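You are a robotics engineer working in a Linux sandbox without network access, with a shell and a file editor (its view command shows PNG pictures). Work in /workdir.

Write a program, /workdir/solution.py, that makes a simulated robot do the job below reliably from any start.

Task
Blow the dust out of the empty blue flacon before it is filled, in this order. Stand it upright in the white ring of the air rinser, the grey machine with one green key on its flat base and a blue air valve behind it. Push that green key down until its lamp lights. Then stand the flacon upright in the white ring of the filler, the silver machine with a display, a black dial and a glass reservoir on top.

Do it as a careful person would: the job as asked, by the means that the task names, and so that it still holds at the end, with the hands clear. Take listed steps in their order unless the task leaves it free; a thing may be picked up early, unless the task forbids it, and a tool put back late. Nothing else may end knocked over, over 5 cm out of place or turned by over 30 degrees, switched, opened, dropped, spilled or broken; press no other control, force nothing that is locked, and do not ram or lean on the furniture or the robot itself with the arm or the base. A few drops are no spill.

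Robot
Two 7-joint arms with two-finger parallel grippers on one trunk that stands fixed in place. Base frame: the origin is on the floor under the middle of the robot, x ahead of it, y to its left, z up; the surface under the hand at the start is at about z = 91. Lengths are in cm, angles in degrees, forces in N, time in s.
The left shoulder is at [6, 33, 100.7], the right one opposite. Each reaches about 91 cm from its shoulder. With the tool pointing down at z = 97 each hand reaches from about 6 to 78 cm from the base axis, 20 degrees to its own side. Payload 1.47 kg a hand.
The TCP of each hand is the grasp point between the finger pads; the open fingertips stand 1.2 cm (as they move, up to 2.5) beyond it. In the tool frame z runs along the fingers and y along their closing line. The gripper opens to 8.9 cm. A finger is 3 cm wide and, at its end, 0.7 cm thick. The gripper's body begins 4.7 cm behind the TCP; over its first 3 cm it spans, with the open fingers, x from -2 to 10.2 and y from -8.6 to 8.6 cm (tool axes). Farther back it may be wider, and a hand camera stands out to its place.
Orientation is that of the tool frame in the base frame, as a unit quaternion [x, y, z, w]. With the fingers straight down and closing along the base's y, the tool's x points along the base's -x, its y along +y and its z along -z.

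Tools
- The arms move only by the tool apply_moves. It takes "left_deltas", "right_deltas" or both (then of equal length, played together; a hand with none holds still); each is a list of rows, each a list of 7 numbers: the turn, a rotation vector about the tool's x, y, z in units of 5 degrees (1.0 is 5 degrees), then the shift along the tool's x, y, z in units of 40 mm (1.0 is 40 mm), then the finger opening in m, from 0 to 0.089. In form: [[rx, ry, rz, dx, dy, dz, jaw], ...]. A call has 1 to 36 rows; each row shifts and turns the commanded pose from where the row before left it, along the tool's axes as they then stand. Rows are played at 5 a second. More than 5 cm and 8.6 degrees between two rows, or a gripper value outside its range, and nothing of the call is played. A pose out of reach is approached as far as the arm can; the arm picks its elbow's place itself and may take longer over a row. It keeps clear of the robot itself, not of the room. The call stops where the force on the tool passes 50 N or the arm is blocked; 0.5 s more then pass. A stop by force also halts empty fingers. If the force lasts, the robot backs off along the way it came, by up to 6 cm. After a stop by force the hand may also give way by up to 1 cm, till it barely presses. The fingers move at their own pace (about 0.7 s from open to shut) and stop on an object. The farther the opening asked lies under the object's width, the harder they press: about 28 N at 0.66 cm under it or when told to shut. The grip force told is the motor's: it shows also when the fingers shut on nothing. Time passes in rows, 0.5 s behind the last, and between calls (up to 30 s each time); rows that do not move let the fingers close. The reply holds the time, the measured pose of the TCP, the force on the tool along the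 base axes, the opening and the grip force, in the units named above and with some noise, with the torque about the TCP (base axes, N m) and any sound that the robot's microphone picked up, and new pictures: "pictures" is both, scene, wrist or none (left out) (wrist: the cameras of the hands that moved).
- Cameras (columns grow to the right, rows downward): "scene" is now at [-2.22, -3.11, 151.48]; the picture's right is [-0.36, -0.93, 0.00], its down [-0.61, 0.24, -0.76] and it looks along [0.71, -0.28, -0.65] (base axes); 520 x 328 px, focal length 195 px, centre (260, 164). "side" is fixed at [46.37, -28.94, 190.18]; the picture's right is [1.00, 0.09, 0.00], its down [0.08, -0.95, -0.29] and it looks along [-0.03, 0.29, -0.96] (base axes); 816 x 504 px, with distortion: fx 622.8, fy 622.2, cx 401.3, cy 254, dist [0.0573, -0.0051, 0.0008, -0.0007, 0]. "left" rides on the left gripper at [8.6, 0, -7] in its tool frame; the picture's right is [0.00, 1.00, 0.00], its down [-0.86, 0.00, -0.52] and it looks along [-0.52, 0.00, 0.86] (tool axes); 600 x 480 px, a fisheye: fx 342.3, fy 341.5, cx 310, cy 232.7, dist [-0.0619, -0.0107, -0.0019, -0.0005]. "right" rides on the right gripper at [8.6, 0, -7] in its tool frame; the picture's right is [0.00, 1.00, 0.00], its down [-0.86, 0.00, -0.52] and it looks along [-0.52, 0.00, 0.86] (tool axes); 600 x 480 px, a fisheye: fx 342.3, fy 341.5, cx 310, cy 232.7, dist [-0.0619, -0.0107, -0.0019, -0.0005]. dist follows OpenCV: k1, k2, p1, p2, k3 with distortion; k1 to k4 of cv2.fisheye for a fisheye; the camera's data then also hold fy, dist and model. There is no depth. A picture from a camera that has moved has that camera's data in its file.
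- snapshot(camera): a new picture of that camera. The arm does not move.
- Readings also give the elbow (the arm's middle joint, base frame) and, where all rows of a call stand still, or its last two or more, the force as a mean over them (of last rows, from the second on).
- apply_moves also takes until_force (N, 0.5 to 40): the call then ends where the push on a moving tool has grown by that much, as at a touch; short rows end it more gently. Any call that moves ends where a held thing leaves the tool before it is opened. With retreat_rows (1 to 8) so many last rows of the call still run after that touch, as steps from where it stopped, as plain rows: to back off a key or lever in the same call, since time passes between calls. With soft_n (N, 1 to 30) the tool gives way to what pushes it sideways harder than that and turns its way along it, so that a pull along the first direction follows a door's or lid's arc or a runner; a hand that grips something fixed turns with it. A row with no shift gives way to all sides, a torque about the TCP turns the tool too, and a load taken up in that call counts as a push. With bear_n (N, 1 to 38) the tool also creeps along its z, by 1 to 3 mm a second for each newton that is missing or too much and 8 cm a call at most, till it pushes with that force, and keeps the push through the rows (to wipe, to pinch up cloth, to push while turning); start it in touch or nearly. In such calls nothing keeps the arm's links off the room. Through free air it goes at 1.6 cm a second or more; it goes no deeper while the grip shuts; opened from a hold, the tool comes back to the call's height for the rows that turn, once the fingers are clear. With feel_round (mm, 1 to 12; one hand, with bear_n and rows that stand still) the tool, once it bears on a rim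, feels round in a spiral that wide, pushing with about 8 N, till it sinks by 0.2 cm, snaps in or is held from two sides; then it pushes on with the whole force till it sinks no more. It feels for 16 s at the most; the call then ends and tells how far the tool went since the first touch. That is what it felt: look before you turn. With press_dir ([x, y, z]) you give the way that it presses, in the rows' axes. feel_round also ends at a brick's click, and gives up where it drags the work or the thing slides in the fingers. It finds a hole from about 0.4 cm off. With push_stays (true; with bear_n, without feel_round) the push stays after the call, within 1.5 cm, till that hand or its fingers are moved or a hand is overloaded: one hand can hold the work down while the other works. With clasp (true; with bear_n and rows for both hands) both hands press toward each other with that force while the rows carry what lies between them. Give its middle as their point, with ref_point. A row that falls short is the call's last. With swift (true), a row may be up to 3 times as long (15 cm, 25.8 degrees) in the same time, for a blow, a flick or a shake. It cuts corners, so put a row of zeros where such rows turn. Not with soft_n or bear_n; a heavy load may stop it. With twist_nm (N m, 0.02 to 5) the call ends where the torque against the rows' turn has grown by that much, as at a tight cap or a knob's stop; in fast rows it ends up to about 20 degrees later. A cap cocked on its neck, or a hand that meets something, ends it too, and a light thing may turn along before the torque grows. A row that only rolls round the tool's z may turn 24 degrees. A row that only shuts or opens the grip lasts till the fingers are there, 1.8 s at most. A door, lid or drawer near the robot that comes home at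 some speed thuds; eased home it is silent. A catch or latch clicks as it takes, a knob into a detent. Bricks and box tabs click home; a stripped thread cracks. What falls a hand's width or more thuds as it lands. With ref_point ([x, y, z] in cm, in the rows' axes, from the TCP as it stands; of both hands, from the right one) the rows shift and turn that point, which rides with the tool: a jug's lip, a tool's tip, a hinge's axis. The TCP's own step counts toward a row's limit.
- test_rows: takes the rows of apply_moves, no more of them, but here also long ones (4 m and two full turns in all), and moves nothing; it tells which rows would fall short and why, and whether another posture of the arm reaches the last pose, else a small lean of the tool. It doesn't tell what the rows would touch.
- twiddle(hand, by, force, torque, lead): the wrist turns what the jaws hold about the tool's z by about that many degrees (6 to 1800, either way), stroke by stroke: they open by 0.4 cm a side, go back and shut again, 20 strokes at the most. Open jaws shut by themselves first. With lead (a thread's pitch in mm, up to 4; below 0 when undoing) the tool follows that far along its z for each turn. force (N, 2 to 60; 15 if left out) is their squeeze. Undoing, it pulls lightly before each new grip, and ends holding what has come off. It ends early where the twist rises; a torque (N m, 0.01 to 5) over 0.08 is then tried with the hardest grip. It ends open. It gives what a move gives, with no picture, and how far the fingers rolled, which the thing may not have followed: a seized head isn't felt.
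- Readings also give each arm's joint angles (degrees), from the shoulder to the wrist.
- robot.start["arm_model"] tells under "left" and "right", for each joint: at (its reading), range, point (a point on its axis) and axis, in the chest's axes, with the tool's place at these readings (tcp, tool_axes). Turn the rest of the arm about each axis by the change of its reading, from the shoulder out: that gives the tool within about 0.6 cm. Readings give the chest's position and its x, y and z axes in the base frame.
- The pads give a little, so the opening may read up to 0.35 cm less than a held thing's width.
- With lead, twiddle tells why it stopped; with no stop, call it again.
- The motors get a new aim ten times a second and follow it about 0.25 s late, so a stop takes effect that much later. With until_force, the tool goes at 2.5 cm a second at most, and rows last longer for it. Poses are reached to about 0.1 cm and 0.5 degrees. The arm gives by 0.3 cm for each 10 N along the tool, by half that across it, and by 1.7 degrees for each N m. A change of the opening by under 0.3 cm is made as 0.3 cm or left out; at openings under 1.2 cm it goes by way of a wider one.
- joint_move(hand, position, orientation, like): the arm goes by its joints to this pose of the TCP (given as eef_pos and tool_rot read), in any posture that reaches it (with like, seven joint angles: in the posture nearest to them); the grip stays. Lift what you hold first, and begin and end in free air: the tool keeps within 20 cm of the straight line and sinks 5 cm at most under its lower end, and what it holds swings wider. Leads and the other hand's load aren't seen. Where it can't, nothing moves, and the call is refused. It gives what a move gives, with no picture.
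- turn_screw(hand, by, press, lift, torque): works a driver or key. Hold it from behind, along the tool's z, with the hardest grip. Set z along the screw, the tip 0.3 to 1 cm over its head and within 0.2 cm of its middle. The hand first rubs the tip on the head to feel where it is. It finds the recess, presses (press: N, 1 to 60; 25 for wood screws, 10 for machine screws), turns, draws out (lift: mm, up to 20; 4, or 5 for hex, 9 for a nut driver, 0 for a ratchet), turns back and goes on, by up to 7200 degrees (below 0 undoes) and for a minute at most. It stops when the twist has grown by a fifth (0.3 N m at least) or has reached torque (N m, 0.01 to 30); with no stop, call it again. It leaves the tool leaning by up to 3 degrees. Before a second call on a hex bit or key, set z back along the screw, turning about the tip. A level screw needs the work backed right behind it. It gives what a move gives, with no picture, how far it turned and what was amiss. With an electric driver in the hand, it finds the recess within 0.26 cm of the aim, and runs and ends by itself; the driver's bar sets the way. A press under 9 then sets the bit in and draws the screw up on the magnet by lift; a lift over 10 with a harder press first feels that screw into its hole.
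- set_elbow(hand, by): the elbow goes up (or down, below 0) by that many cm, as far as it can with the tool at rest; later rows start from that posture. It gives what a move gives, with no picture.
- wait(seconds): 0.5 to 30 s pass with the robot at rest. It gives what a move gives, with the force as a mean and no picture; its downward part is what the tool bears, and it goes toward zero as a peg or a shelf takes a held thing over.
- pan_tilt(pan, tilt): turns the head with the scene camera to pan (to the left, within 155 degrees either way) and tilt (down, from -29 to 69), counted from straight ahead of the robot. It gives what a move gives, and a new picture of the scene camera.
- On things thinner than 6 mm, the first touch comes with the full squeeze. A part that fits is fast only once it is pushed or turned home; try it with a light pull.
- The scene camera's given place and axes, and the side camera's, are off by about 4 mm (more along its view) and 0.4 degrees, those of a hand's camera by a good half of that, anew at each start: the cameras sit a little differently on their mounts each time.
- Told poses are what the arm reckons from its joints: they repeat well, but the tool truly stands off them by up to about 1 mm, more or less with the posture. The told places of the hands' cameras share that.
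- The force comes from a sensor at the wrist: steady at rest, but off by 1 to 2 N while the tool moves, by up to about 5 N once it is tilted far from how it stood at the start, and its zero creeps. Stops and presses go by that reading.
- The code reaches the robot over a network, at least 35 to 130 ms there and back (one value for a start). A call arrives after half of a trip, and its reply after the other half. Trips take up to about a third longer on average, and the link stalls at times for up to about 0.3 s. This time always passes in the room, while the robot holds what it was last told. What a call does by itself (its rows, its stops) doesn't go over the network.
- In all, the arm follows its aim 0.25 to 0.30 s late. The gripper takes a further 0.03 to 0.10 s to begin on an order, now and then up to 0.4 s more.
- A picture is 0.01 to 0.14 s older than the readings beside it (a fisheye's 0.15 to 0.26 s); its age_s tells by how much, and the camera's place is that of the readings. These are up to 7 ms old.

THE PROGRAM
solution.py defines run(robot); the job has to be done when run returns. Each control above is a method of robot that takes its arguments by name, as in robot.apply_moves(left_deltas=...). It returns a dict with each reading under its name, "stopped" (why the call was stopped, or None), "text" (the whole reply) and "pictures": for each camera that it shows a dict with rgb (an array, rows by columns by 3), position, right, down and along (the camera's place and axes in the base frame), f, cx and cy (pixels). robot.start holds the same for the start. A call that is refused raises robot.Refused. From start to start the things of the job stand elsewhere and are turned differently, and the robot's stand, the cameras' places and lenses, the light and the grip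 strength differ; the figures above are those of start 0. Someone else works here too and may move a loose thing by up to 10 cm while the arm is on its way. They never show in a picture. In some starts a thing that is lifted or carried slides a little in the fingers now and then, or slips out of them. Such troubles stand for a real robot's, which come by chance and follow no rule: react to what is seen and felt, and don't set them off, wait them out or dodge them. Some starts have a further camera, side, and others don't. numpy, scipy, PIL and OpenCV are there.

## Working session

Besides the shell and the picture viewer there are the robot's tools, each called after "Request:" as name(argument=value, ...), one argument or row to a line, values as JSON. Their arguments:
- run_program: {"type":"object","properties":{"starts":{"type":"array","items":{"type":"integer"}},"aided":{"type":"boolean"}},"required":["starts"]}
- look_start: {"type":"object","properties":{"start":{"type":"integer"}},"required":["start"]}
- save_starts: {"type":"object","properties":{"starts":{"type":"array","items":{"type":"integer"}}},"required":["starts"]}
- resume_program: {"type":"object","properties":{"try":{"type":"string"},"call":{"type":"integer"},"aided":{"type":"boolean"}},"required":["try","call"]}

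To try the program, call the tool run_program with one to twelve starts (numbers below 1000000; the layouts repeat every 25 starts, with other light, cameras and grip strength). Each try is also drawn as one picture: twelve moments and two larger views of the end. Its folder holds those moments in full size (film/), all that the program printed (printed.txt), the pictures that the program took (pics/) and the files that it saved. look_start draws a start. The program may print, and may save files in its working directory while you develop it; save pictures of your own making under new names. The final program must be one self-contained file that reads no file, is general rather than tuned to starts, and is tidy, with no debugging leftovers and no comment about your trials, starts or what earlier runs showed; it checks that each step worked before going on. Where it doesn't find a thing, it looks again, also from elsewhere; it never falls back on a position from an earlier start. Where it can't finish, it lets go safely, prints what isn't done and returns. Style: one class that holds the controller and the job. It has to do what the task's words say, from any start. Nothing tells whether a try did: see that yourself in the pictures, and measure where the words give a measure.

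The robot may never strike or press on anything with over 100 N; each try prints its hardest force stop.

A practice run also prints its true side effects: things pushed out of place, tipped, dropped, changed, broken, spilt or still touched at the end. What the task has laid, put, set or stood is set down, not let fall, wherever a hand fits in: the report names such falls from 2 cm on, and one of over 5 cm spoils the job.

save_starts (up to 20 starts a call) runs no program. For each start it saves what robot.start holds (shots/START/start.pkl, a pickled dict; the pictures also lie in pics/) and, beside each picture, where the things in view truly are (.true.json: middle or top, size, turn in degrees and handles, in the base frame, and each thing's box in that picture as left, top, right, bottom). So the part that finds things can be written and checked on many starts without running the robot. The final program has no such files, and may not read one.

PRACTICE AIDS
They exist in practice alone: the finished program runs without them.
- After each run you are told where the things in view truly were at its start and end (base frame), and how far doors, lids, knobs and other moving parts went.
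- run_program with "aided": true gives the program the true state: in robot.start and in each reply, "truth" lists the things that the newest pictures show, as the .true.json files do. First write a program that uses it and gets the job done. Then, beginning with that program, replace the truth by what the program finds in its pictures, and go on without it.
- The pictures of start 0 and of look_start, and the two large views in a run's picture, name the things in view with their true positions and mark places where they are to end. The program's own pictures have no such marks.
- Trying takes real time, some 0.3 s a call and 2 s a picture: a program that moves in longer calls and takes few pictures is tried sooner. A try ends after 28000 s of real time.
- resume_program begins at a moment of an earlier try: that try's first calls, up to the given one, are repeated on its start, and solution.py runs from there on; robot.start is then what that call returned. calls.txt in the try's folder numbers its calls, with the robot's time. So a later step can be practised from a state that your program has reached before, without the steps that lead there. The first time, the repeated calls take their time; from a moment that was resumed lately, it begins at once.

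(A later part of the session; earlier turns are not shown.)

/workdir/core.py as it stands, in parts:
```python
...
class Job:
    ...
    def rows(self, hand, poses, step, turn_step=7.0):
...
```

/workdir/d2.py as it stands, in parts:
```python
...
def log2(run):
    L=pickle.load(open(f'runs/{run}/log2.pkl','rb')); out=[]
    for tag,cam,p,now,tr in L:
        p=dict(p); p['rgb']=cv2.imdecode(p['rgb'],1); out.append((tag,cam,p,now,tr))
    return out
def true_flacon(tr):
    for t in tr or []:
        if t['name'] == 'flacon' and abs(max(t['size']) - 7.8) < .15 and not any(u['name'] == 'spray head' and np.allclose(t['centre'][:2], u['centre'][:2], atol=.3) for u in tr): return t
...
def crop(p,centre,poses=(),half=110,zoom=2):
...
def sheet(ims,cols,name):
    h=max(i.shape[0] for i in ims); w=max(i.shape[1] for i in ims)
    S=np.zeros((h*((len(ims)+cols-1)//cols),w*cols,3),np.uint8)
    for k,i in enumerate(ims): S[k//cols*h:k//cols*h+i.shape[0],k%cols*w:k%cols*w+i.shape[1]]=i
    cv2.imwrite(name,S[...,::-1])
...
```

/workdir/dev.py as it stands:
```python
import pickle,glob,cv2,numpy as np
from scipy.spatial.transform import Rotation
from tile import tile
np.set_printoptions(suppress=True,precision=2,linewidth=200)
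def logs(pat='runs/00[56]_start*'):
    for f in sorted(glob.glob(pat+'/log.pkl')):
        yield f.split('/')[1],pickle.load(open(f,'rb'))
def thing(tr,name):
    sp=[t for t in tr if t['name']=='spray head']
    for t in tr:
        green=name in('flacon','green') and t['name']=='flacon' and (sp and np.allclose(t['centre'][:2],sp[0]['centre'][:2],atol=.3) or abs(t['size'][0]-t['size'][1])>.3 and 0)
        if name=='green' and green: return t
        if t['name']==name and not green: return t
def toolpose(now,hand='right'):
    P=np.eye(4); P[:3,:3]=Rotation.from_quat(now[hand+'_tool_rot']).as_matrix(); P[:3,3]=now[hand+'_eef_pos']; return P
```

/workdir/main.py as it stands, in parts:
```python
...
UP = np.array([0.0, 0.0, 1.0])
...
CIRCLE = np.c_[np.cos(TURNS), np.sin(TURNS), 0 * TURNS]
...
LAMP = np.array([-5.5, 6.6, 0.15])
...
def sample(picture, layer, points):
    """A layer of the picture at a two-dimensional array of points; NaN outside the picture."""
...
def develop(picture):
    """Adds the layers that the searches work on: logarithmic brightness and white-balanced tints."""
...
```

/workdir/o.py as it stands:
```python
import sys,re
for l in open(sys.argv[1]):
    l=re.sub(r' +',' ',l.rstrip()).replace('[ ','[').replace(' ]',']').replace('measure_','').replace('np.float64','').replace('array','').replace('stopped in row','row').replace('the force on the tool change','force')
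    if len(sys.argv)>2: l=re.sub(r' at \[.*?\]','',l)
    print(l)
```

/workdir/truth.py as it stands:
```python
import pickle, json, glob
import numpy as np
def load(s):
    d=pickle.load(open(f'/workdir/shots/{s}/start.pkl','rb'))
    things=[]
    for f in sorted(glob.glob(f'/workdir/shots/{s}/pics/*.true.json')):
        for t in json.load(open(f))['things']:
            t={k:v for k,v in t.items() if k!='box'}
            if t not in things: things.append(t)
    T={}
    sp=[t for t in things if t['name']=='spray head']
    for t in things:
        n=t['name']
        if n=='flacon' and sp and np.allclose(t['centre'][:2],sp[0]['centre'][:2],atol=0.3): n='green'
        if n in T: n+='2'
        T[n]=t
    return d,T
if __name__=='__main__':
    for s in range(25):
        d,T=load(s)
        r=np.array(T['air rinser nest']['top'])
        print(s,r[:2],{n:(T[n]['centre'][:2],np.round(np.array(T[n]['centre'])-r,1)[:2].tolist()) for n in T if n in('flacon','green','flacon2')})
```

Request:
run_program(
  starts=[1,6,15,3],
  aided=true,
)

```text
start 1: the program ran to its end; ended at 365 s after 203 calls; force stops 0; side effects: none; picture: runs/015_start1/film.png
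truly, at the start (base frame, cm): flacon middle [51.4, -9.4, 94.9], turned -66.0 degrees; air rinser nest top [57.0, 13.0, 93.0], turned -90.0 degrees; blow key of the air rinser middle [51.5, 6.4, 93.4], slid to -0.0 (shut 0.0, open 0.3); filler nest top [57.0, -28.0, 93.0], turned -90.0 degrees; polishing cloth middle [37.7, 29.2, 91.1], its own corners [[46.0, 20.4, 91.1], [46.6, 37.1, 91.2], [29.9, 37.8, 91.1], [29.3, 21.1, 91.2]], 100% lying open; air valve of the air rinser middle [70.8, 13.0, 113.5], turned to 90.0 degrees (shut 0.0, open 90.0); dose dial of the flacon filler middle [52.9, -37.8, 97.2], turned to 0.0 degrees (shut 0.0, open 120.0); power switch of the flacon filler middle [56.6, -46.0, 105.9], turned to -0.0 degrees (shut 0.0, open 50.0); fill key of the flacon filler middle [53.6, -45.5, 95.8], slid to -0.0 (shut 0.0, open 0.3)
truly, at the end (base frame, cm): flacon middle [57.0, -28.1, 96.9], turned 154.0 degrees; air rinser nest top [57.0, 13.0, 93.0], turned -90.0 degrees; blow key of the air rinser middle [51.5, 6.4, 93.4], slid to -0.0 (shut 0.0, open 0.3); filler nest top [57.0, -28.0, 93.0], turned -90.0 degrees; polishing cloth middle [37.7, 29.2, 91.1], its own corners [[46.0, 20.4, 91.1], [46.6, 37.1, 91.2], [29.9, 37.8, 91.1], [29.3, 21.1, 91.2]], 100% lying open; power switch of the flacon filler middle [56.6, -46.0, 105.9], turned to -0.0 degrees (shut 0.0, open 50.0); air valve of the air rinser middle [70.8, 13.0, 113.5], turned to 90.0 degrees (shut 0.0, open 90.0); dose dial of the flacon filler middle [52.9, -37.8, 97.2], turned to 0.0 degrees (shut 0.0, open 120.0); fill key of the flacon filler middle [53.6, -45.5, 95.8], slid to -0.0 (shut 0.0, open 0.3)
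truly, parts that move: blow key of the air rinser slides from 0 (shut) to 3 (open) mm: -0 at the start, -0 to 3 on the way, -0 at the end; air valve of the air rinser turns from 0 (shut) to 90 (open) degrees: 90 at the start, 90 to 90 on the way, 90 at the end; dose dial of the flacon filler turns from 0 (shut) to 120 (open) degrees: 0 at the start, 0 to 0 on the way, 0 at the end; power switch of the flacon filler turns from 0 (shut) to 50 (open) degrees: -0 at the start, -0 to -0 on the way, -0 at the end; fill key of the flacon filler slides from 0 (shut) to 3 (open) mm: -0 at the start, -0 to -0 on the way, -0 at the end; top left bottling bench drawer slides from 0 (shut) to 475 (open) mm: 0 at the start, 0 to 0 on the way, 0 at the end; second left bottling bench drawer slides from 0 (shut) to 475 (open) mm: 0 at the start, 0 to 0 on the way, 0 at the end
Setback: injected.
Setback: the flacon is not where it was.
Setback: injected.
Setback: the arm finds no free way.
Setback: the carry was stopped (stopped in row 6 (left hand): the held thing left the tool; the commanded pose
Done: the flacon is blown out and stands in the filler's ring.
time
364.5

start 6: the program ran to its end; ended at 269 s after 147 calls; force stops 0; side effects: none; picture: runs/015_start6/film.png
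truly, at the start (base frame, cm): flacon middle [65.6, 5.0, 94.9], turned 150.0 degrees; air rinser nest top [62.0, 23.0, 93.0], turned -90.0 degrees; blow key of the air rinser middle [56.5, 16.4, 93.4], slid to -0.0 (shut 0.0, open 0.3); filler nest top [62.0, -18.0, 93.0], turned -90.0 degrees; dose dial of the flacon filler middle [57.9, -27.8, 97.2], turned to 0.0 degrees (shut 0.0, open 120.0); polishing cloth middle [42.7, 39.3, 91.1], its own corners [[51.0, 30.4, 91.1], [51.5, 47.1, 91.2], [34.8, 47.8, 91.1], [34.3, 31.1, 91.2]], 100% lying open; power switch of the flacon filler middle [61.6, -36.0, 105.9], turned to -0.0 degrees (shut 0.0, open 50.0); fill key of the flacon filler middle [58.6, -35.5, 95.8], slid to -0.0 (shut 0.0, open 0.3); air valve of the air rinser middle [75.8, 23.0, 113.5], turned to 90.0 degrees (shut 0.0, open 90.0)
truly, at the end (base frame, cm): flacon middle [62.0, -18.0, 96.9], turned -151.0 degrees; air rinser nest top [62.0, 23.0, 93.0], turned -90.0 degrees; blow key of the air rinser middle [56.5, 16.4, 93.4], slid to -0.0 (shut 0.0, open 0.3); filler nest top [62.0, -18.0, 93.0], turned -90.0 degrees; dose dial of the flacon filler middle [57.9, -27.8, 97.2], turned to 0.0 degrees (shut 0.0, open 120.0); polishing cloth middle [42.7, 39.3, 91.1], its own corners [[51.0, 30.4, 91.1], [51.5, 47.1, 91.2], [34.8, 47.8, 91.1], [34.3, 31.1, 91.2]], 100% lying open; power switch of the flacon filler middle [61.6, -36.0, 105.9], turned to -0.0 degrees (shut 0.0, open 50.0); fill key of the flacon filler middle [58.6, -35.5, 95.8], slid to -0.0 (shut 0.0, open 0.3)
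truly, parts that move: blow key of the air rinser slides from 0 (shut) to 3 (open) mm: -0 at the start, -0 to 3 on the way, -0 at the end; dose dial of the flacon filler turns from 0 (shut) to 120 (open) degrees: 0 at the start, 0 to 0 on the way, 0 at the end; power switch of the flacon filler turns from 0 (shut) to 50 (open) degrees: -0 at the start, -0 to -0 on the way, -0 at the end; fill key of the flacon filler slides from 0 (shut) to 3 (open) mm: -0 at the start, -0 to -0 on the way, -0 at the end; air valve of the air rinser turns from 0 (shut) to 90 (open) degrees: 90 at the start, 90 to 90 on the way, 90 at the end; top left bottling bench drawer slides from 0 (shut) to 475 (open) mm: 0 at the start, 0 to 0 on the way, 0 at the end; second left bottling bench drawer slides from 0 (shut) to 475 (open) mm: 0 at the start, 0 to 0 on the way, 0 at the end
Setback: the flacon is not where it was.
Setback: injected.
Setback: injected.
Done: the flacon is blown out and stands in the filler's ring.
time
268.7

start 15: the program ran to its end; ended at 396 s after 210 calls; force stops 0; side effects: none; picture: runs/015_start15/film.png
truly, at the start (base frame, cm): flacon middle [43.0, -15.9, 94.9], turned 53.0 degrees; air rinser nest top [57.0, 28.0, 93.0], turned -90.0 degrees; blow key of the air rinser middle [51.5, 21.4, 93.4], slid to -0.0 (shut 0.0, open 0.3); filler nest top [57.0, -13.0, 93.0], turned -90.0 degrees; dose dial of the flacon filler middle [52.9, -22.8, 97.2], turned to 0.0 degrees (shut 0.0, open 120.0); power switch of the flacon filler middle [56.6, -31.0, 105.9], turned to -0.0 degrees (shut 0.0, open 50.0); fill key of the flacon filler middle [53.6, -30.5, 95.8], slid to -0.0 (shut 0.0, open 0.3)
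truly, at the end (base frame, cm): flacon middle [57.1, 28.0, 96.9], turned 124.0 degrees; air rinser nest top [57.0, 28.0, 93.0], turned -90.0 degrees; blow key of the air rinser middle [51.5, 21.4, 93.4], slid to -0.0 (shut 0.0, open 0.3); filler nest top [57.0, -13.0, 93.0], turned -90.0 degrees; air valve of the air rinser middle [70.8, 28.0, 113.5], turned to 90.0 degrees (shut 0.0, open 90.0); top left bottling bench drawer middle [52.7, 23.6, 78.7], slid to 0.0 (shut 0.0, open 47.5); polishing cloth middle [37.7, 44.3, 91.1], its own corners [[46.0, 35.4, 91.1], [46.5, 52.1, 91.2], [29.8, 52.8, 91.1], [29.3, 36.1, 91.2]], 100% lying open; spray head middle [38.0, -63.1, 99.4], turned 90.0 degrees; power switch of the flacon filler middle [56.6, -31.0, 105.9], turned to -0.0 degrees (shut 0.0, open 50.0); pump switch of the vacuum tester middle [42.5, -58.5, 94.2], turned to -0.0 degrees (shut 0.0, open 50.0); flacon middle [38.0, -63.1, 94.9], turned 90.0 degrees; dose dial of the flacon filler middle [52.9, -22.8, 97.2], turned to 0.0 degrees (shut 0.0, open 120.0); perfume box middle [92.0, 18.4, 128.0], turned -90.0 degrees; second left bottling bench drawer middle [52.7, 23.6, 64.1], slid to 0.0 (shut 0.0, open 47.5); fill key of the flacon filler middle [53.6, -30.5, 95.8], slid to -0.0 (shut 0.0, open 0.3); perfume box middle [92.0, 25.0, 128.0], turned -90.0 degrees
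truly, parts that move: blow key of the air rinser slides from 0 (shut) to 3 (open) mm: -0 at the start, -0 to 2.6 on the way, -0 at the end; dose dial of the flacon filler turns from 0 (shut) to 120 (open) degrees: 0 at the start, 0 to 0 on the way, 0 at the end; power switch of the flacon filler turns from 0 (shut) to 50 (open) degrees: -0 at the start, -0 to -0 on the way, -0 at the end; fill key of the flacon filler slides from 0 (shut) to 3 (open) mm: -0 at the start, -0 to -0 on the way, -0 at the end; air valve of the air rinser turns from 0 (shut) to 90 (open) degrees: 90 at the start, 90 to 90 on the way, 90 at the end; top left bottling bench drawer slides from 0 (shut) to 475 (open) mm: 0 at the start, 0 to 0 on the way, 0 at the end; second left bottling bench drawer slides from 0 (shut) to 475 (open) mm: 0 at the start, 0 to 0 on the way, 0 at the end; pump switch of the vacuum tester turns from 0 (shut) to 50 (open) degrees: -0 at the start, -0 to -0 on the way, -0 at the end
Setback: injected.
Setback: the arm finds no free way.
Setback: the flacon is not where it was.
Setback: the flacon is not where it was.
Setback: the flacon is not where it was.
Setback: the flacon is not where it was.
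Setback: the flacon is not where it was.
Setback: the flacon is not where it was.
Setback: the flacon is not where it was.
Setback: the flacon is not where it was.
Setback: the flacon is not where it was.
Setback: the flacon is not where it was.
Setback: the flacon is not where it was.
Setback: the flacon is not where it was.
Not done: the flacon does not stand in the filler's ring.
time
396.0

start 3: the program ran to its end; ended at 161 s after 112 calls; force stops 0; side effects: none; picture: runs/015_start3/film.png
truly, at the start (base frame, cm): flacon middle [37.8, -14.0, 94.9], turned -10.0 degrees; air rinser nest top [62.0, 23.0, 93.0], turned -90.0 degrees; blow key of the air rinser middle [56.5, 16.4, 93.4], slid to -0.0 (shut 0.0, open 0.3); filler nest top [62.0, -18.0, 93.0], turned -90.0 degrees; polishing cloth middle [42.7, 39.2, 91.1], its own corners [[51.0, 30.4, 91.1], [51.6, 47.1, 91.2], [34.9, 47.8, 91.1], [34.3, 31.1, 91.2]], 100% lying open; air valve of the air rinser middle [75.8, 23.0, 113.5], turned to 90.0 degrees (shut 0.0, open 90.0); dose dial of the flacon filler middle [57.9, -27.8, 97.2], turned to 0.0 degrees (shut 0.0, open 120.0)
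truly, at the end (base frame, cm): flacon middle [62.0, -17.9, 96.9], turned 29.0 degrees; air rinser nest top [62.0, 23.0, 93.0], turned -90.0 degrees; blow key of the air rinser middle [56.5, 16.4, 93.4], slid to -0.0 (shut 0.0, open 0.3); filler nest top [62.0, -18.0, 93.0], turned -90.0 degrees; polishing cloth middle [42.7, 39.2, 91.1], its own corners [[51.0, 30.4, 91.1], [51.6, 47.1, 91.2], [34.9, 47.8, 91.1], [34.3, 31.1, 91.2]], 100% lying open; dose dial of the flacon filler middle [57.9, -27.8, 97.2], turned to 0.0 degrees (shut 0.0, open 120.0); power switch of the flacon filler middle [61.6, -36.0, 105.9], turned to -0.0 degrees (shut 0.0, open 50.0); fill key of the flacon filler middle [58.6, -35.5, 95.8], slid to -0.0 (shut 0.0, open 0.3)
truly, parts that move: blow key of the air rinser slides from 0 (shut) to 3 (open) mm: -0 at the start, -0 to 3 on the way, -0 at the end; air valve of the air rinser turns from 0 (shut) to 90 (open) degrees: 90 at the start, 90 to 90 on the way, 90 at the end; dose dial of the flacon filler turns from 0 (shut) to 120 (open) degrees: 0 at the start, 0 to 0 on the way, 0 at the end; power switch of the flacon filler turns from 0 (shut) to 50 (open) degrees: -0 at the start, -0 to -0 on the way, -0 at the end; fill key of the flacon filler slides from 0 (shut) to 3 (open) mm: -0 at the start, -0 to -0 on the way, -0 at the end; top left bottling bench drawer slides from 0 (shut) to 475 (open) mm: 0 at the start, 0 to 0 on the way, 0 at the end; second left bottling bench drawer slides from 0 (shut) to 475 (open) mm: 0 at the start, 0 to 0 on the way, 0 at the end
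Setback: injected.
Setback: injected.
Done: the flacon is blown out and stands in the filler's ring.
time
160.6
```

```bash
cd /workdir && python o.py runs/015_start15/out.txt | sed -n '16,24p;56,100p'; python o.py runs/015_start1/out.txt | grep -B6 -A3 -E "Setback: the (fl|arm)" | head -40
```

```text
Setback: injected.
 12 51.3 survey q0.58 op8.87 at [56.87 29.35 92.76] rel [19.47 41.28 -29.22] ax TILT 10 to -61 err [-1.05 -0.44 0.5] tilt 72
 set_upright #5/7 room 3.4 strain 0.0 travel 1.7
 13 55.8 hover q0.52 op8.87 at [58.1 29.03 92.] rel [9.15 -0.17 -15.99] ax [2.4 1.1] err [-0.03 0.15 -0.2] tilt 72
 no way plan -0.43776917457580566
Setback: the arm finds no free way.
 14 70.6 survey q0.67 op8.87 at [57.74 28.84 92.38] rel [25.33 16.74 -29.74] ax [-4.2 -1.8] err [-0.86 -0.34 0.17] tilt 72
 plan #90/133 room 0.7 strain 0.9 travel 6.1
ring rinser left 30 q0.65 (([56.99, 28.02, 93.02]), (0.3)) [-0. 0.02 0.02]
 key facing -0.2
 39 209.2 stands_in q0.48 op0.00 at [57.02 27.89 93.05] rel [11.57 2.13 -8.68] ax [-0.7 0.6] err [-0.17 0. 0.05] tilt 0
 glow 0.000
 stop row 12 (left hand): forced [-0.4, 1.0, 1.9] ['heard: click']
 glow 0.022
 42 217.8 stands_in q0.48 op0.00 at [57.04 27.95 93.05] rel [11.73 2.07 -8.61] ax [-0.1 1.] err [-0.09 0.06 0.05] tilt 0
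 plan #121/133 room 0.9 strain 0.0 travel 6.5
ring filler left -9 q0.70 (([57.15, -12.98, 92.99]), (0.5)) [0.14 0.05 -0.01]
 plan #17/19 room 0.9 strain 0.0 travel 5.6
 44 229.1 hover q0.69 op8.87 at [57. 27.94 93.02] rel [11.1 -0.06 -12.91] ax [-2.2 -0.3] err [-0.22 0.07 0.02] tilt 0
 45 232.3 standing q0.74 op6.97 None err [57.1, 28.0, 96.9] tilt 0
Setback: the flacon is not where it was.
 46 239.1 survey q0.61 op8.87 at [57.25 28.01 92.88] rel [24.77 15.89 -28.99] ax [-3.7 -1.9] err [-0.1 -0.13 -0.13] tilt 0
 plan #17/19 room 0.9 strain 0.0 travel 5.7
 47 243.6 hover q0.70 op8.87 at [56.98 28.04 93.05] rel [11.22 0.01 -12.85] ax [-2.2 -0.3] err [-0.13 0.1 0.05] tilt 0
 48 246.8 standing q0.74 op6.97 None err [57.1, 28.0, 96.9] tilt 0
Setback: the flacon is not where it was.
 49 253.6 survey q0.61 op8.87 at [57.43 27.95 92.76] rel [24.95 15.77 -29.13] ax [-3. -0.6] err [0.12 -0.11 -0.25] tilt 0
 plan #17/19 room 0.9 strain 0.0 travel 5.7
 50 258.1 hover q0.70 op8.87 at [56.96 28.01 93.01] rel [11.19 -0.04 -12.89] ax [-0.2 -0.4] err [-0.02 0.11 0.01] tilt 0
 51 261.3 standing q0.74 op6.97 None err [57.1, 28.0, 96.9] tilt 0
Setback: the flacon is not where it was.
 52 268.1 survey q0.61 op8.87 at [57.23 27.68 92.93] rel [24.8 15.51 -28.96] ax [-3.3 2.] err [-0.12 -0.19 -0.08] tilt 0
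 plan #17/19 room 0.9 strain 0.0 travel 5.7
 53 272.6 hover q0.70 op8.87 at [56.98 27.91 93.05] rel [11.12 -0.1 -12.83] ax [0.8 0.1] err [-0.06 0.1 0.05] tilt 0
 54 275.8 standing q0.74 op6.97 None err [57.1, 28.0, 96.9] tilt 0
Setback: the flacon is not where it was.
 55 282.9 survey q0.59 op8.87 at [57.31 27.91 92.94] rel [24.91 15.74 -28.91] ax [-5.1 -0.8] err [-0.15 -0.16 -0.08] tilt 0
 plan #17/19 room 0.9 strain 0.0 travel 5.8
 56 287.3 hover q0.70 op8.87 at [56.9 27.87 93.02] rel [11.03 -0.03 -12.84] ax [-0.1 -1.] err [-0.16 0.11 0.02] tilt 0
 57 290.6 standing q0.74 op6.97 None err [57.1, 28.0, 96.9] tilt 0
Setback: the flacon is not where it was.
 58 297.4 survey q0.61 op8.87 at [57.4 27.78 92.83] rel [25.08 15.65 -29.04] ax [-2.9 1.8] err [0.08 -0.12 -0.18] tilt 0
 plan #17/19 room 0.9 strain 0.0 travel 5.8
 59 301.9 hover q0.69 op8.87 at [56.97 27.94 93.01] rel [11.12 -0.17 -12.86] ax [-1.4 -0.3] err [-0.18 0.1 0.01] tilt 0
 60 305.1 standing q0.75 op6.97 None err [57.1, 28.0, 96.9] tilt 0
Setback: the flacon is not where it was.
 61 312.1 survey q0.60 op8.87 at [57.12 27.71 92.98] rel [24.78 15.53 -28.85] ax [-4.6 -0.] err [-0.32 -0.3 -0.04] tilt 0
 plan #17/19 room 0.9 strain 0.0 travel 5.9
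 62 316.6 hover q0.70 op8.87 at [56.92 27.86 93.07] rel [11.03 -0.11 -12.81] ax [1.9 -0.5] err [-0.04 0.12 0.07] tilt 0
 63 319.9 standing q0.72 op6.97 None err [57.1, 28.0, 96.9] tilt 0
Setback: the flacon is not where it was.
 64 326.7 survey q0.59 op8.87 at [57.3 27.79 92.77] rel [24.94 15.66 -29.09] ax [-0.9 2.8] err [0.12 -0.03 -0.24] tilt 0
 plan #17/19 room 0.9 strain 0.0 travel 5.9
 65 331.2 hover q0.69 op8.87 at [56.96 27.96 93.03] rel [11.17 -0.14 -12.86] ax [-1.9 -0.4] err [-0.19 0.11 0.03] tilt 0
 15 70.6 hover q0.66 op8.84 at [41.72 4.83 93.21] rel [-9.72 1.21 -7.56] ax TILT 90 to 105 err [0.08 -0.04 0.08] tilt 92
 stop row 22 (right hand): force [0.5, 0.2, 0.6] []
 16 113.1 survey q0.78 op8.88 at [40.34 -7.44 91.26] rel [6.07 3.17 -30.74] ax [-0.1 -0.1] err [-0.18 0.14 0.26] tilt 0
 plan #6/19 room 0.9 strain 0.0 travel 3.4
 17 116.5 hover q0.71 op8.88 at [40.53 -7.47 91.04] rel [8.39 0.13 -15.04] ax [0.6 0.1] err [0.01 0.13 0.04] tilt 0
 18 120.2 standing q0.09 op8.88 None err [44.6, -14.9, 94.9] tilt 0
Setback: the flacon is not where it was.
 19 125.6 survey q0.79 op8.88 at [44.67 -14.7 91.02] rel [11.04 -3.62 -31.02] ax [0.5 -0.5] err [0.08 0.18 0.02] tilt 0
 plan #5/19 room 0.9 strain 0.0 travel 3.5
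 20 129.2 hover q0.61 op8.88 at [44.78 -14.84 90.95] rel [8.32 0.08 -15.03] ax [0.9 -0.3] err [0.16 0.14 -0.05] tilt 0
--
 55 235.7 hover q0.68 op8.88 at [44.91 -26.32 93.23] rel [10.11 3.53 -12.8] ax TILT 90 to 179 err [-0.19 0.11 0.11] tilt 92
 set_upright #404/564 room 0.8 strain 1.3 travel 5.7 (164, -37) (45, 53)
 go #0/12 room 3.9 strain 1.1 travel 2.3
 56 249.1 hover q0.61 op8.88 at [45. -26.46 93.18] rel [-9.91 -1.01 -7.66] ax TILT 92 to -178 err [-0.12 0.04 -0.08] tilt 92
 stop row 24 (right hand): force [-0.2, -0.8, 0.0] []
 no way go -5.0
Setback: the arm finds no free way.
 57 293.8 survey q0.66 op8.88 at [41. -26.89 91.1] rel [3.8 -37.33 -30.87] ax [-0.3 0.3] err [0.33 -0.5 0.1] tilt 0
 plan #50/133 room 1.1 strain 0.0 travel 4.3
ring filler left -19 q0.69 (([56.95, -28.1 , 93.16]), (0.7)) [-0.01 -0.11 0.16]
```

```bash
cd /workdir && python o.py runs/015_start15/out.txt 1 | sed -n '24,56p'; cat > t45.py <<'E'
from d2 import *
L=log2('015_start15'); ims=[]
for k in (44,45,40,41,13,14):
    tag,cam,p,now,tr=L[k]; P=develop(p); ims.append(p['rgb']); 
    if k in (45,41): 
        b=np.uint8(np.clip(P['blue' if k==45 else 'green']*600+60,0,255)); ims.append(np.dstack([b]*3))
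sheet([cv2.resize(i,None,fx=.66,fy=.66,interpolation=cv2.INTER_AREA) for i in ims],4,'v45.png')
E
python t45.py
```

```text
ring rinser left 30 q0.65 (([56.99, 28.02, 93.02]), (0.3)) [-0. 0.02 0.02]
 plan #12/19 room 0.7 strain 0.8 travel 4.5
 16 77.2 hover q0.64 op8.87 rel [10.19 -0.28 -11.65] ax TILT 67 to 41 err [0.83 0.02 -0.16] tilt 72
 set_upright #5/7 room 2.3 strain 0.0 travel 0.4
 17 79.6 hover q0.66 op8.87 rel [3.44 0.32 -13.19] ax TILT 71 to 39 err [-0.08 0.06 0.04] tilt 72
 set_upright #482/492 room 0.4 strain 1.2 travel 4.6 (24, 53) (80, 34)
 18 88.1 hover q0.69 op8.87 rel [5.76 -0.38 -6.49] ax TILT 71 to 39 err [-0.12 0.04 0.05] tilt 72
 stop row 23 (left hand): forced [0.3, 0.8, 1.0] []
 19 126.5 survey q0.75 op8.87 rel [5.82 -6.65 -28.99] ax TILT 92 to 83 err [0.26 -0.02 -0.22] tilt 92
 set_upright #4/7 room 11.6 strain 0.0 travel 1.3
 20 129.4 hover q0.71 op8.87 rel [6.27 -3.56 -12.76] ax TILT 92 to 83 err [0.1 0.01 -0.02] tilt 92
 set_upright #3/464 room 0.6 strain 0.0 travel 4.5 (83, -37) (45, 55)
 21 137.9 hover q0.69 op8.87 rel [-9.94 0.24 -7.33] ax TILT 93 to 83 err [-0.02 0.09 0.07] tilt 92
 stop row 23 (left hand): forced [-0.3, 1.6, 0.0] []
 22 168.1 survey q0.80 op8.84 rel [6.49 -2.59 -30.94] ax [0.1 -0.1] err [0.13 -0.07 0.06] tilt 0
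 plan #11/19 room 0.7 strain 0.8 travel 4.0
 23 171.1 hover q0.74 op8.84 rel [8. 0.05 -14.91] ax [-1.2 0.1] err [-0.2 -0.01 0.04] tilt 0
 24 174.5 standing q0.80 op8.84 rel [3.72 -0.09 -11.81] ax [-1. 0.1] err [-0.2 -0. 0.1] tilt 0
 25 176.6 standing q0.81 op8.84 rel [2.72 -0.14 -9.42] ax [0.4 0.2] err [-0.18 -0.02 0.03] tilt 0
 26 178.6 standing q0.74 op8.84 rel [1.96 0.04 -6.96] ax [1.1 -0.] err [-0.05 0.01 0.02] tilt 0
 27 180.4 standing q0.66 op8.84 rel [1.16 -0.05 -4.91] ax [0.1 -0.1] err [-0.05 -0.01 0.01] tilt 0
 29 182.2 hold q0.65 op4.39 rel [1.19 0.02 -4.96] ax [-0.3 0.4] err [-0.06 0.09 -0.01] tilt 0
 30 184.6 hold q0.64 op4.39 rel [1.4 -0.02 -4.96] ax [-1.3 0.6] err [0.14 0.01 0.02] tilt 0
 31 188.4 hold q0.68 op4.39 rel [1.12 0.02 -4.96] ax [1. 0.3] err [-0.06 0.06 -0.03] tilt 0
 32 191.1 hold q0.67 op4.39 rel [1.09 0.05 -4.97] ax [1.6 0.4] err [-0.04 0.06 -0.02] tilt 1
 33 193.1 hold q0.70 op4.39 rel [1.14 0.04 -4.95] ax [1.4 -0.1] err [0.09 0.05 -0.03] tilt 0
 34 195.2 hold q0.74 op4.39 rel [1.09 0.04 -4.93] ax [1.4 -0.1] err [-0.03 0.06 -0.04] tilt 0
 35 197.1 hold q0.71 op4.39 rel [1.16 0. -4.97] ax [0.2 0.3] err [0.05 0.06 0.01] tilt 1
 stop row 13 (left hand): forced [-1.1, 0.9, 0.1] []
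 36 200.5 hold q0.76 op4.39 rel [1.14 0.04 -4.87] ax [1.7 -0.2] err [-0.02 0.01 0.08] tilt 1
 37 205.4 stands_in q0.73 op8.87 rel [11.16 -0.1 -12.94] ax [-0.9 0.2] err [-0.17 0.06 0.12] tilt 0
 blow #2/4 room 1.3 strain 0.0 travel 0.6
 key facing -0.2
```

View /workdir/v45.png

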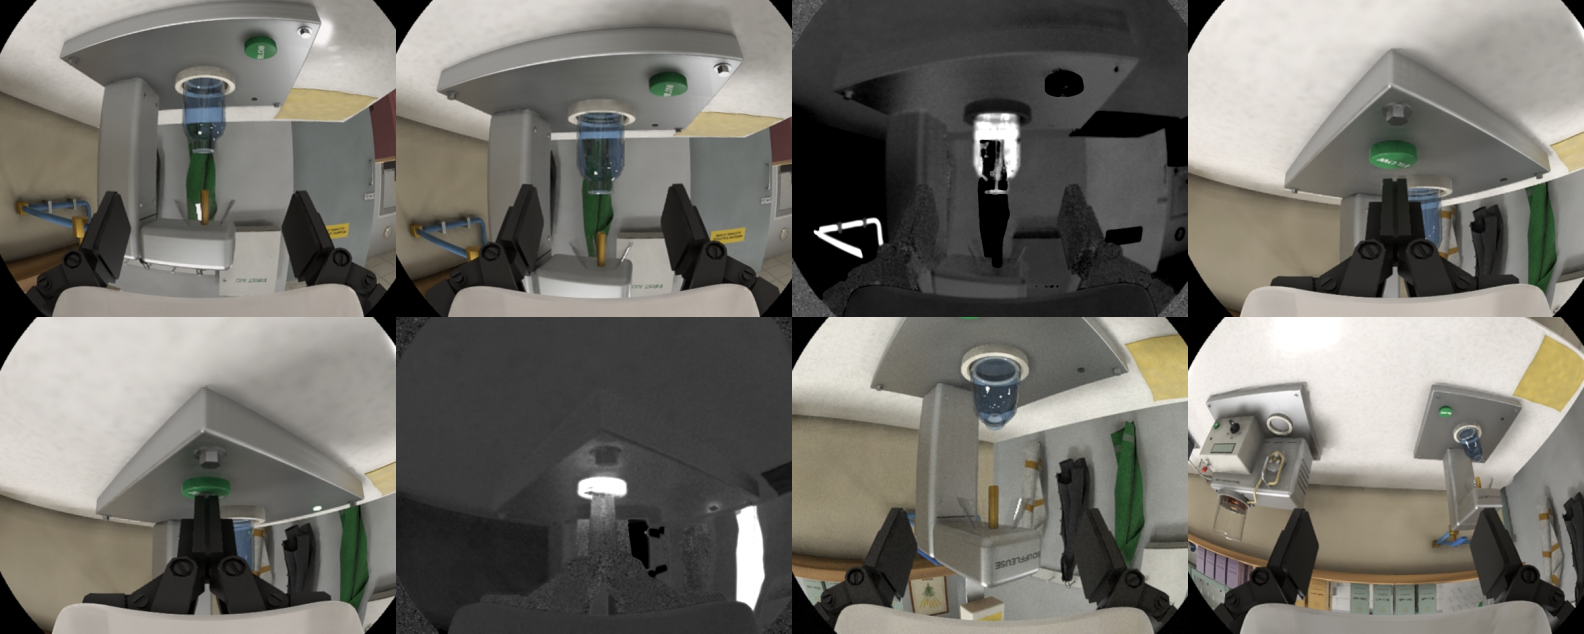

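```bash
cd /workdir && cat > t46.py <<'E'
from d2 import *
import glob,re
ims=[];rows=[]
for r in sorted(glob.glob('runs/01[0-5]_*')+glob.glob('runs/009_*')):
    run=r[5:]
    try: L=log2(run)
    except Exception as e: continue
    ks=[k for k,l in enumerate(L) if l[0]=='blow']
    if len(ks)<3: continue
    s=int(run.split('start')[1])%25; T=load(s)[1]; lamp=np.array(T['air rinser nest']['top'])+LAMP
    out=[]
    for k in ks[1:3]:
        p=L[k][2]; P=develop(p); P['g']=np.float32(p['rgb'][...,1]); P['w']=np.float32(p['rgb'].min(2))
        offsets = np.stack(np.meshgrid(*[np.linspace(-2, 2, 60)] * 2), -1); pts=lamp+offsets@[p['right'],p['down']]
        gr=sample(P,'green',pts); g=sample(P,'g',pts)
        out.append((np.mean(gr>.07),np.mean((gr>.04)&(g>190)),np.mean((gr>.03)&(g>220)),np.mean(g>250)))
        ims.append(crop(p,lamp,half=40,zoom=1))
    rows.append(out); print(run,L[k][1][0],np.round(out[0],3),np.round(out[1],3))
sheet(ims,16,'v46.png')
E
python t46.py
```

```text
009_start10 r [0. 0. 0. 0.] [0.08 0.01 0.01 0.01]
009_start11 r [0. 0. 0. 0.] [0.06 0.01 0.01 0.03]
009_start12 r [0. 0. 0. 0.] [0.07 0.   0.   0.  ]
009_start2 r [0. 0. 0. 0.] [0.06 0.   0.   0.  ]
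009_start4 r [0. 0. 0. 0.] [0.08 0.01 0.01 0.07]
009_start5 r [0. 0. 0. 0.] [0.08 0.   0.   0.  ]
009_start7 r [0. 0. 0. 0.] [0.08 0.01 0.01 0.01]
009_start9 r [0. 0. 0. 0.] [0.06 0.   0.   0.02]
010_start13 r [0. 0. 0. 0.] [0.06 0.   0.   0.  ]
010_start14 r [0. 0. 0. 0.] [0.06 0.01 0.01 0.  ]
010_start15 r [0. 0. 0. 0.] [0.07 0.01 0.   0.  ]
010_start16 r [0. 0. 0. 0.] [0.07 0.01 0.   0.02]
010_start17 r [0. 0. 0. 0.] [0.06 0.   0.   0.01]
010_start18 r [0. 0. 0. 0.] [0.05 0.   0.   0.01]
010_start19 r [0. 0. 0. 0.] [0.08 0.   0.   0.01]
010_start20 r [0. 0. 0. 0.] [0.06 0.   0.   0.  ]
010_start21 r [0. 0. 0. 0.] [0.07 0.   0.   0.  ]
010_start22 r [0. 0. 0. 0.] [0.07 0.   0.   0.  ]
010_start24 r [0. 0. 0. 0.] [0.06 0.   0.   0.  ]
011_start0 r [0. 0. 0. 0.] [0.08 0.01 0.   0.01]
011_start1 l [0.   0.   0.   0.01] [0.06 0.01 0.01 0.  ]
011_start3 r [0.   0.   0.   0.01] [0.07 0.01 0.   0.02]
011_start8 r [0. 0. 0. 0.] [0.07 0.   0.   0.02]
012_start0 r [0. 0. 0. 0.] [0.08 0.01 0.01 0.  ]
012_start3 r [0. 0. 0. 0.] [0.08 0.01 0.   0.06]
013_start1 l [0. 0. 0. 0.] [0.05 0.   0.   0.01]
013_start23 r [0.   0.   0.   0.19] [0.06 0.01 0.01 0.1 ]
014_start25 r [0. 0. 0. 0.] [0.07 0.   0.   0.01]
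014_start26 r [0. 0. 0. 0.] [0.06 0.   0.   0.01]
014_start27 r [0. 0. 0. 0.] [0.07 0.   0.   0.01]
014_start28 r [0. 0. 0. 0.] [0.07 0.01 0.   0.  ]
014_start29 r [0. 0. 0. 0.] [0.08 0.   0.   0.01]
014_start30 r [0. 0. 0. 0.] [0.07 0.   0.   0.02]
014_start31 r [0. 0. 0. 0.] [0.07 0.   0.   0.01]
014_start32 r [0. 0. 0. 0.] [0.06 0.01 0.   0.01]
014_start33 r [0. 0. 0. 0.] [0.06 0.   0.   0.01]
014_start34 r [0. 0. 0. 0.] [0.07 0.01 0.   0.01]
014_start35 r [0. 0. 0. 0.] [0.07 0.01 0.   0.01]
014_start36 r [0.   0.   0.   0.22] [0.05 0.01 0.01 0.12]
015_start1 r [0.   0.   0.   0.03] [0.07 0.01 0.01 0.01]
015_start15 l [0. 0. 0. 0.] [0.02 0.   0.   0.01]
015_start3 r [0.   0.   0.   0.12] [0.08 0.01 0.01 0.12]
015_start6 r [0. 0. 0. 0.] [0.06 0.01 0.01 0.01]
```

View /workdir/v46.png

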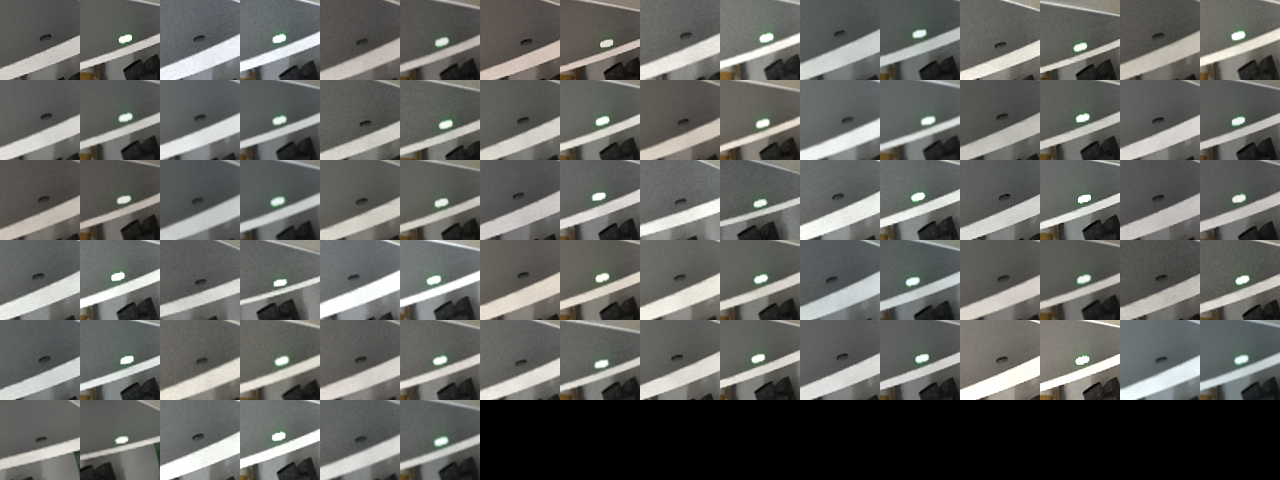

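```bash
cd /workdir && cat > t47.py <<'E'
from d2 import *
import glob,re
np.set_printoptions(precision=4)
D=[];Li=[];C=[]
for r in sorted(glob.glob('runs/01[0-5]_*')+glob.glob('runs/009_*')):
    run=r[5:]
    try: L=log2(run)
    except Exception as e: continue
    ks=[k for k,l in enumerate(L) if l[0]=='blow']
    s=int(run.split('start')[1])%25; T=load(s)[1]; lamp=np.array(T['air rinser nest']['top'])+LAMP
    if len(ks)>=3:
      for k,acc in zip(ks[1:3],(D,Li)):
        p=L[k][2]; P=develop(p)
        offsets = np.stack(np.meshgrid(*[np.linspace(-1.5, 1.5, 60)] * 2), -1); pts=lamp+offsets@[p['right'],p['down']]
        gr=sample(P,'green',pts); acc.append([np.mean(gr>t) for t in (.03,.04,.05,.06,.07)]+[gr.max(),np.percentile(gr,98)-np.median(gr)])
    for k,(tag,cam,p,now,tr) in enumerate(L):
        t=true_flacon(tr)
        if t and t['tilt']<3 and tag in('measure_standing','measure_hold','stands_in','hover'):
            P=develop(p); core=np.array(t['centre'])-3.9*UP+1.2*CIRCLE[::6]+np.linspace(1.5,5.5,5)[:,None,None]*UP
            b=sample(P,'blue',core); C.append((np.mean(b>.12),np.nanpercentile(b,75),run,k,tag))
print('dark max',np.max(D,0)); print('lit min',np.min(Li,0)); print('lit med',np.median(Li,0))
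C.sort(); print(len(C)); 
for c in C[:30]: print('%.2f %.2f'%c[:2],*c[2:])
print(sorted(round(float(c[1]),2) for c in C)[:20])
E
python t47.py
```

```text
dark max [0.0178 0.0114 0.005  0.0003 0.     0.0639 0.0329]
lit min [0.1594 0.1353 0.1028 0.0669 0.0394 0.1214 0.0678]
lit med [0.3039 0.2167 0.1744 0.1428 0.1172 0.2012 0.1177]
1496
0.00 -0.01 011_start8 68 measure_standing
0.60 0.33 015_start15 72 measure_standing
0.60 0.34 015_start15 75 measure_standing
0.60 0.37 015_start15 45 measure_standing
0.62 0.33 015_start15 69 measure_standing
0.62 0.34 015_start15 66 measure_standing
0.62 0.34 015_start15 78 measure_standing
0.62 0.34 015_start15 54 measure_standing
0.62 0.35 015_start15 57 measure_standing
0.63 0.34 015_start15 63 measure_standing
0.65 0.34 015_start15 60 measure_standing
0.65 0.35 015_start15 51 measure_standing
0.65 0.36 015_start15 48 measure_standing
0.75 0.38 015_start15 42 stands_in
0.77 0.39 010_start19 10 measure_standing
0.78 0.38 015_start15 39 stands_in
0.83 0.25 014_start36 21 stands_in
0.83 0.25 014_start36 18 stands_in
0.83 0.36 012_start3 9 measure_hold
0.83 0.36 010_start19 13 measure_hold
0.83 0.37 011_start3 9 measure_hold
0.83 0.37 014_start33 9 measure_hold
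0.83 0.39 010_start19 12 measure_hold
0.85 0.25 014_start36 38 stands_in
0.85 0.32 010_start16 33 measure_hold
0.87 0.29 014_start36 33 measure_hold
0.87 0.32 013_start1 122 measure_hold
0.87 0.33 014_start26 34 measure_hold
0.87 0.35 011_start8 9 measure_hold
0.87 0.40 015_start3 6 measure_standing
[-0.01, 0.19, 0.21, 0.21, 0.25, 0.25, 0.25, 0.25, 0.26, 0.26, 0.26, 0.27, 0.27, 0.27, 0.27, 0.27, 0.27, 0.27, 0.27, 0.27]
```

```bash
cd /workdir && cat runs/009_*/out.txt runs/01[0-4]_*/out.txt | python -c "
import sys,re,numpy as np
Z={}
for l in sys.stdin:
    m=re.search(r'^ *\d+ +[\d.]+ (\w+) .* at \[ *\S+ +\S+ +([\d.]+) *\] rel.* ax \[.*err \[ *\S+ +\S+ +(\S+?) *\] tilt [01]$',l)
    if m: Z.setdefault(m[1],[]).append(float(m[3]))
for k,v in Z.items(): print(k,len(v),np.sort(v)[:6],np.sort(v)[-4:])
"; python o.py runs/011_start8/out.txt | grep -E "^ ?6[6-9] "
```

```text
survey 89 [-2.36 -1.   -0.72 -0.64 -0.46 -0.29] [0.21 0.22 0.22 0.25]
close_in 51 [-0.34 -0.29 -0.2  -0.2  -0.18 -0.16] [0.34 0.38 0.38 0.41]
measure_standing 404 [-0.41 -0.39 -0.33 -0.32 -0.31 -0.3 ] [0.41 0.41 0.42 0.44]
measure_hold 598 [-0.39 -0.38 -0.35 -0.35 -0.32 -0.32] [0.39 0.41 0.45 0.48]
stands_in 156 [-0.45 -0.36 -0.36 -0.35 -0.34 -0.31] [0.43 0.47 0.48 0.48]
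hover 62 [-0.47 -0.34 -0.28 -0.25 -0.23 -0.23] [0.31 0.33 0.34 0.35]
 66 206.1 survey q0.73 op8.88 at [48.56 -18.42 90.92] rel [15.16 -7.26 -31.09] ax [2.2 0.4] err [-0.08 -0.11 -0.09] tilt 0
 67 208.9 hover q0.66 op8.88 at [48.53 -18.35 91.06] rel [7.99 0.01 -14.94] ax TILT 7 to 160 err [-0.73 -0.13 0.03] tilt 0
 68 211.9 standing q0.13 op8.88 None err [44.8, -9.4, 94.9] tilt 0
 69 217.0 survey q0.80 op8.88 at [44.45 -9.42 91.11] rel [10.28 1.38 -30.86] ax [0.4 -0.3] err [-0.32 -0.07 0.11] tilt 0
```

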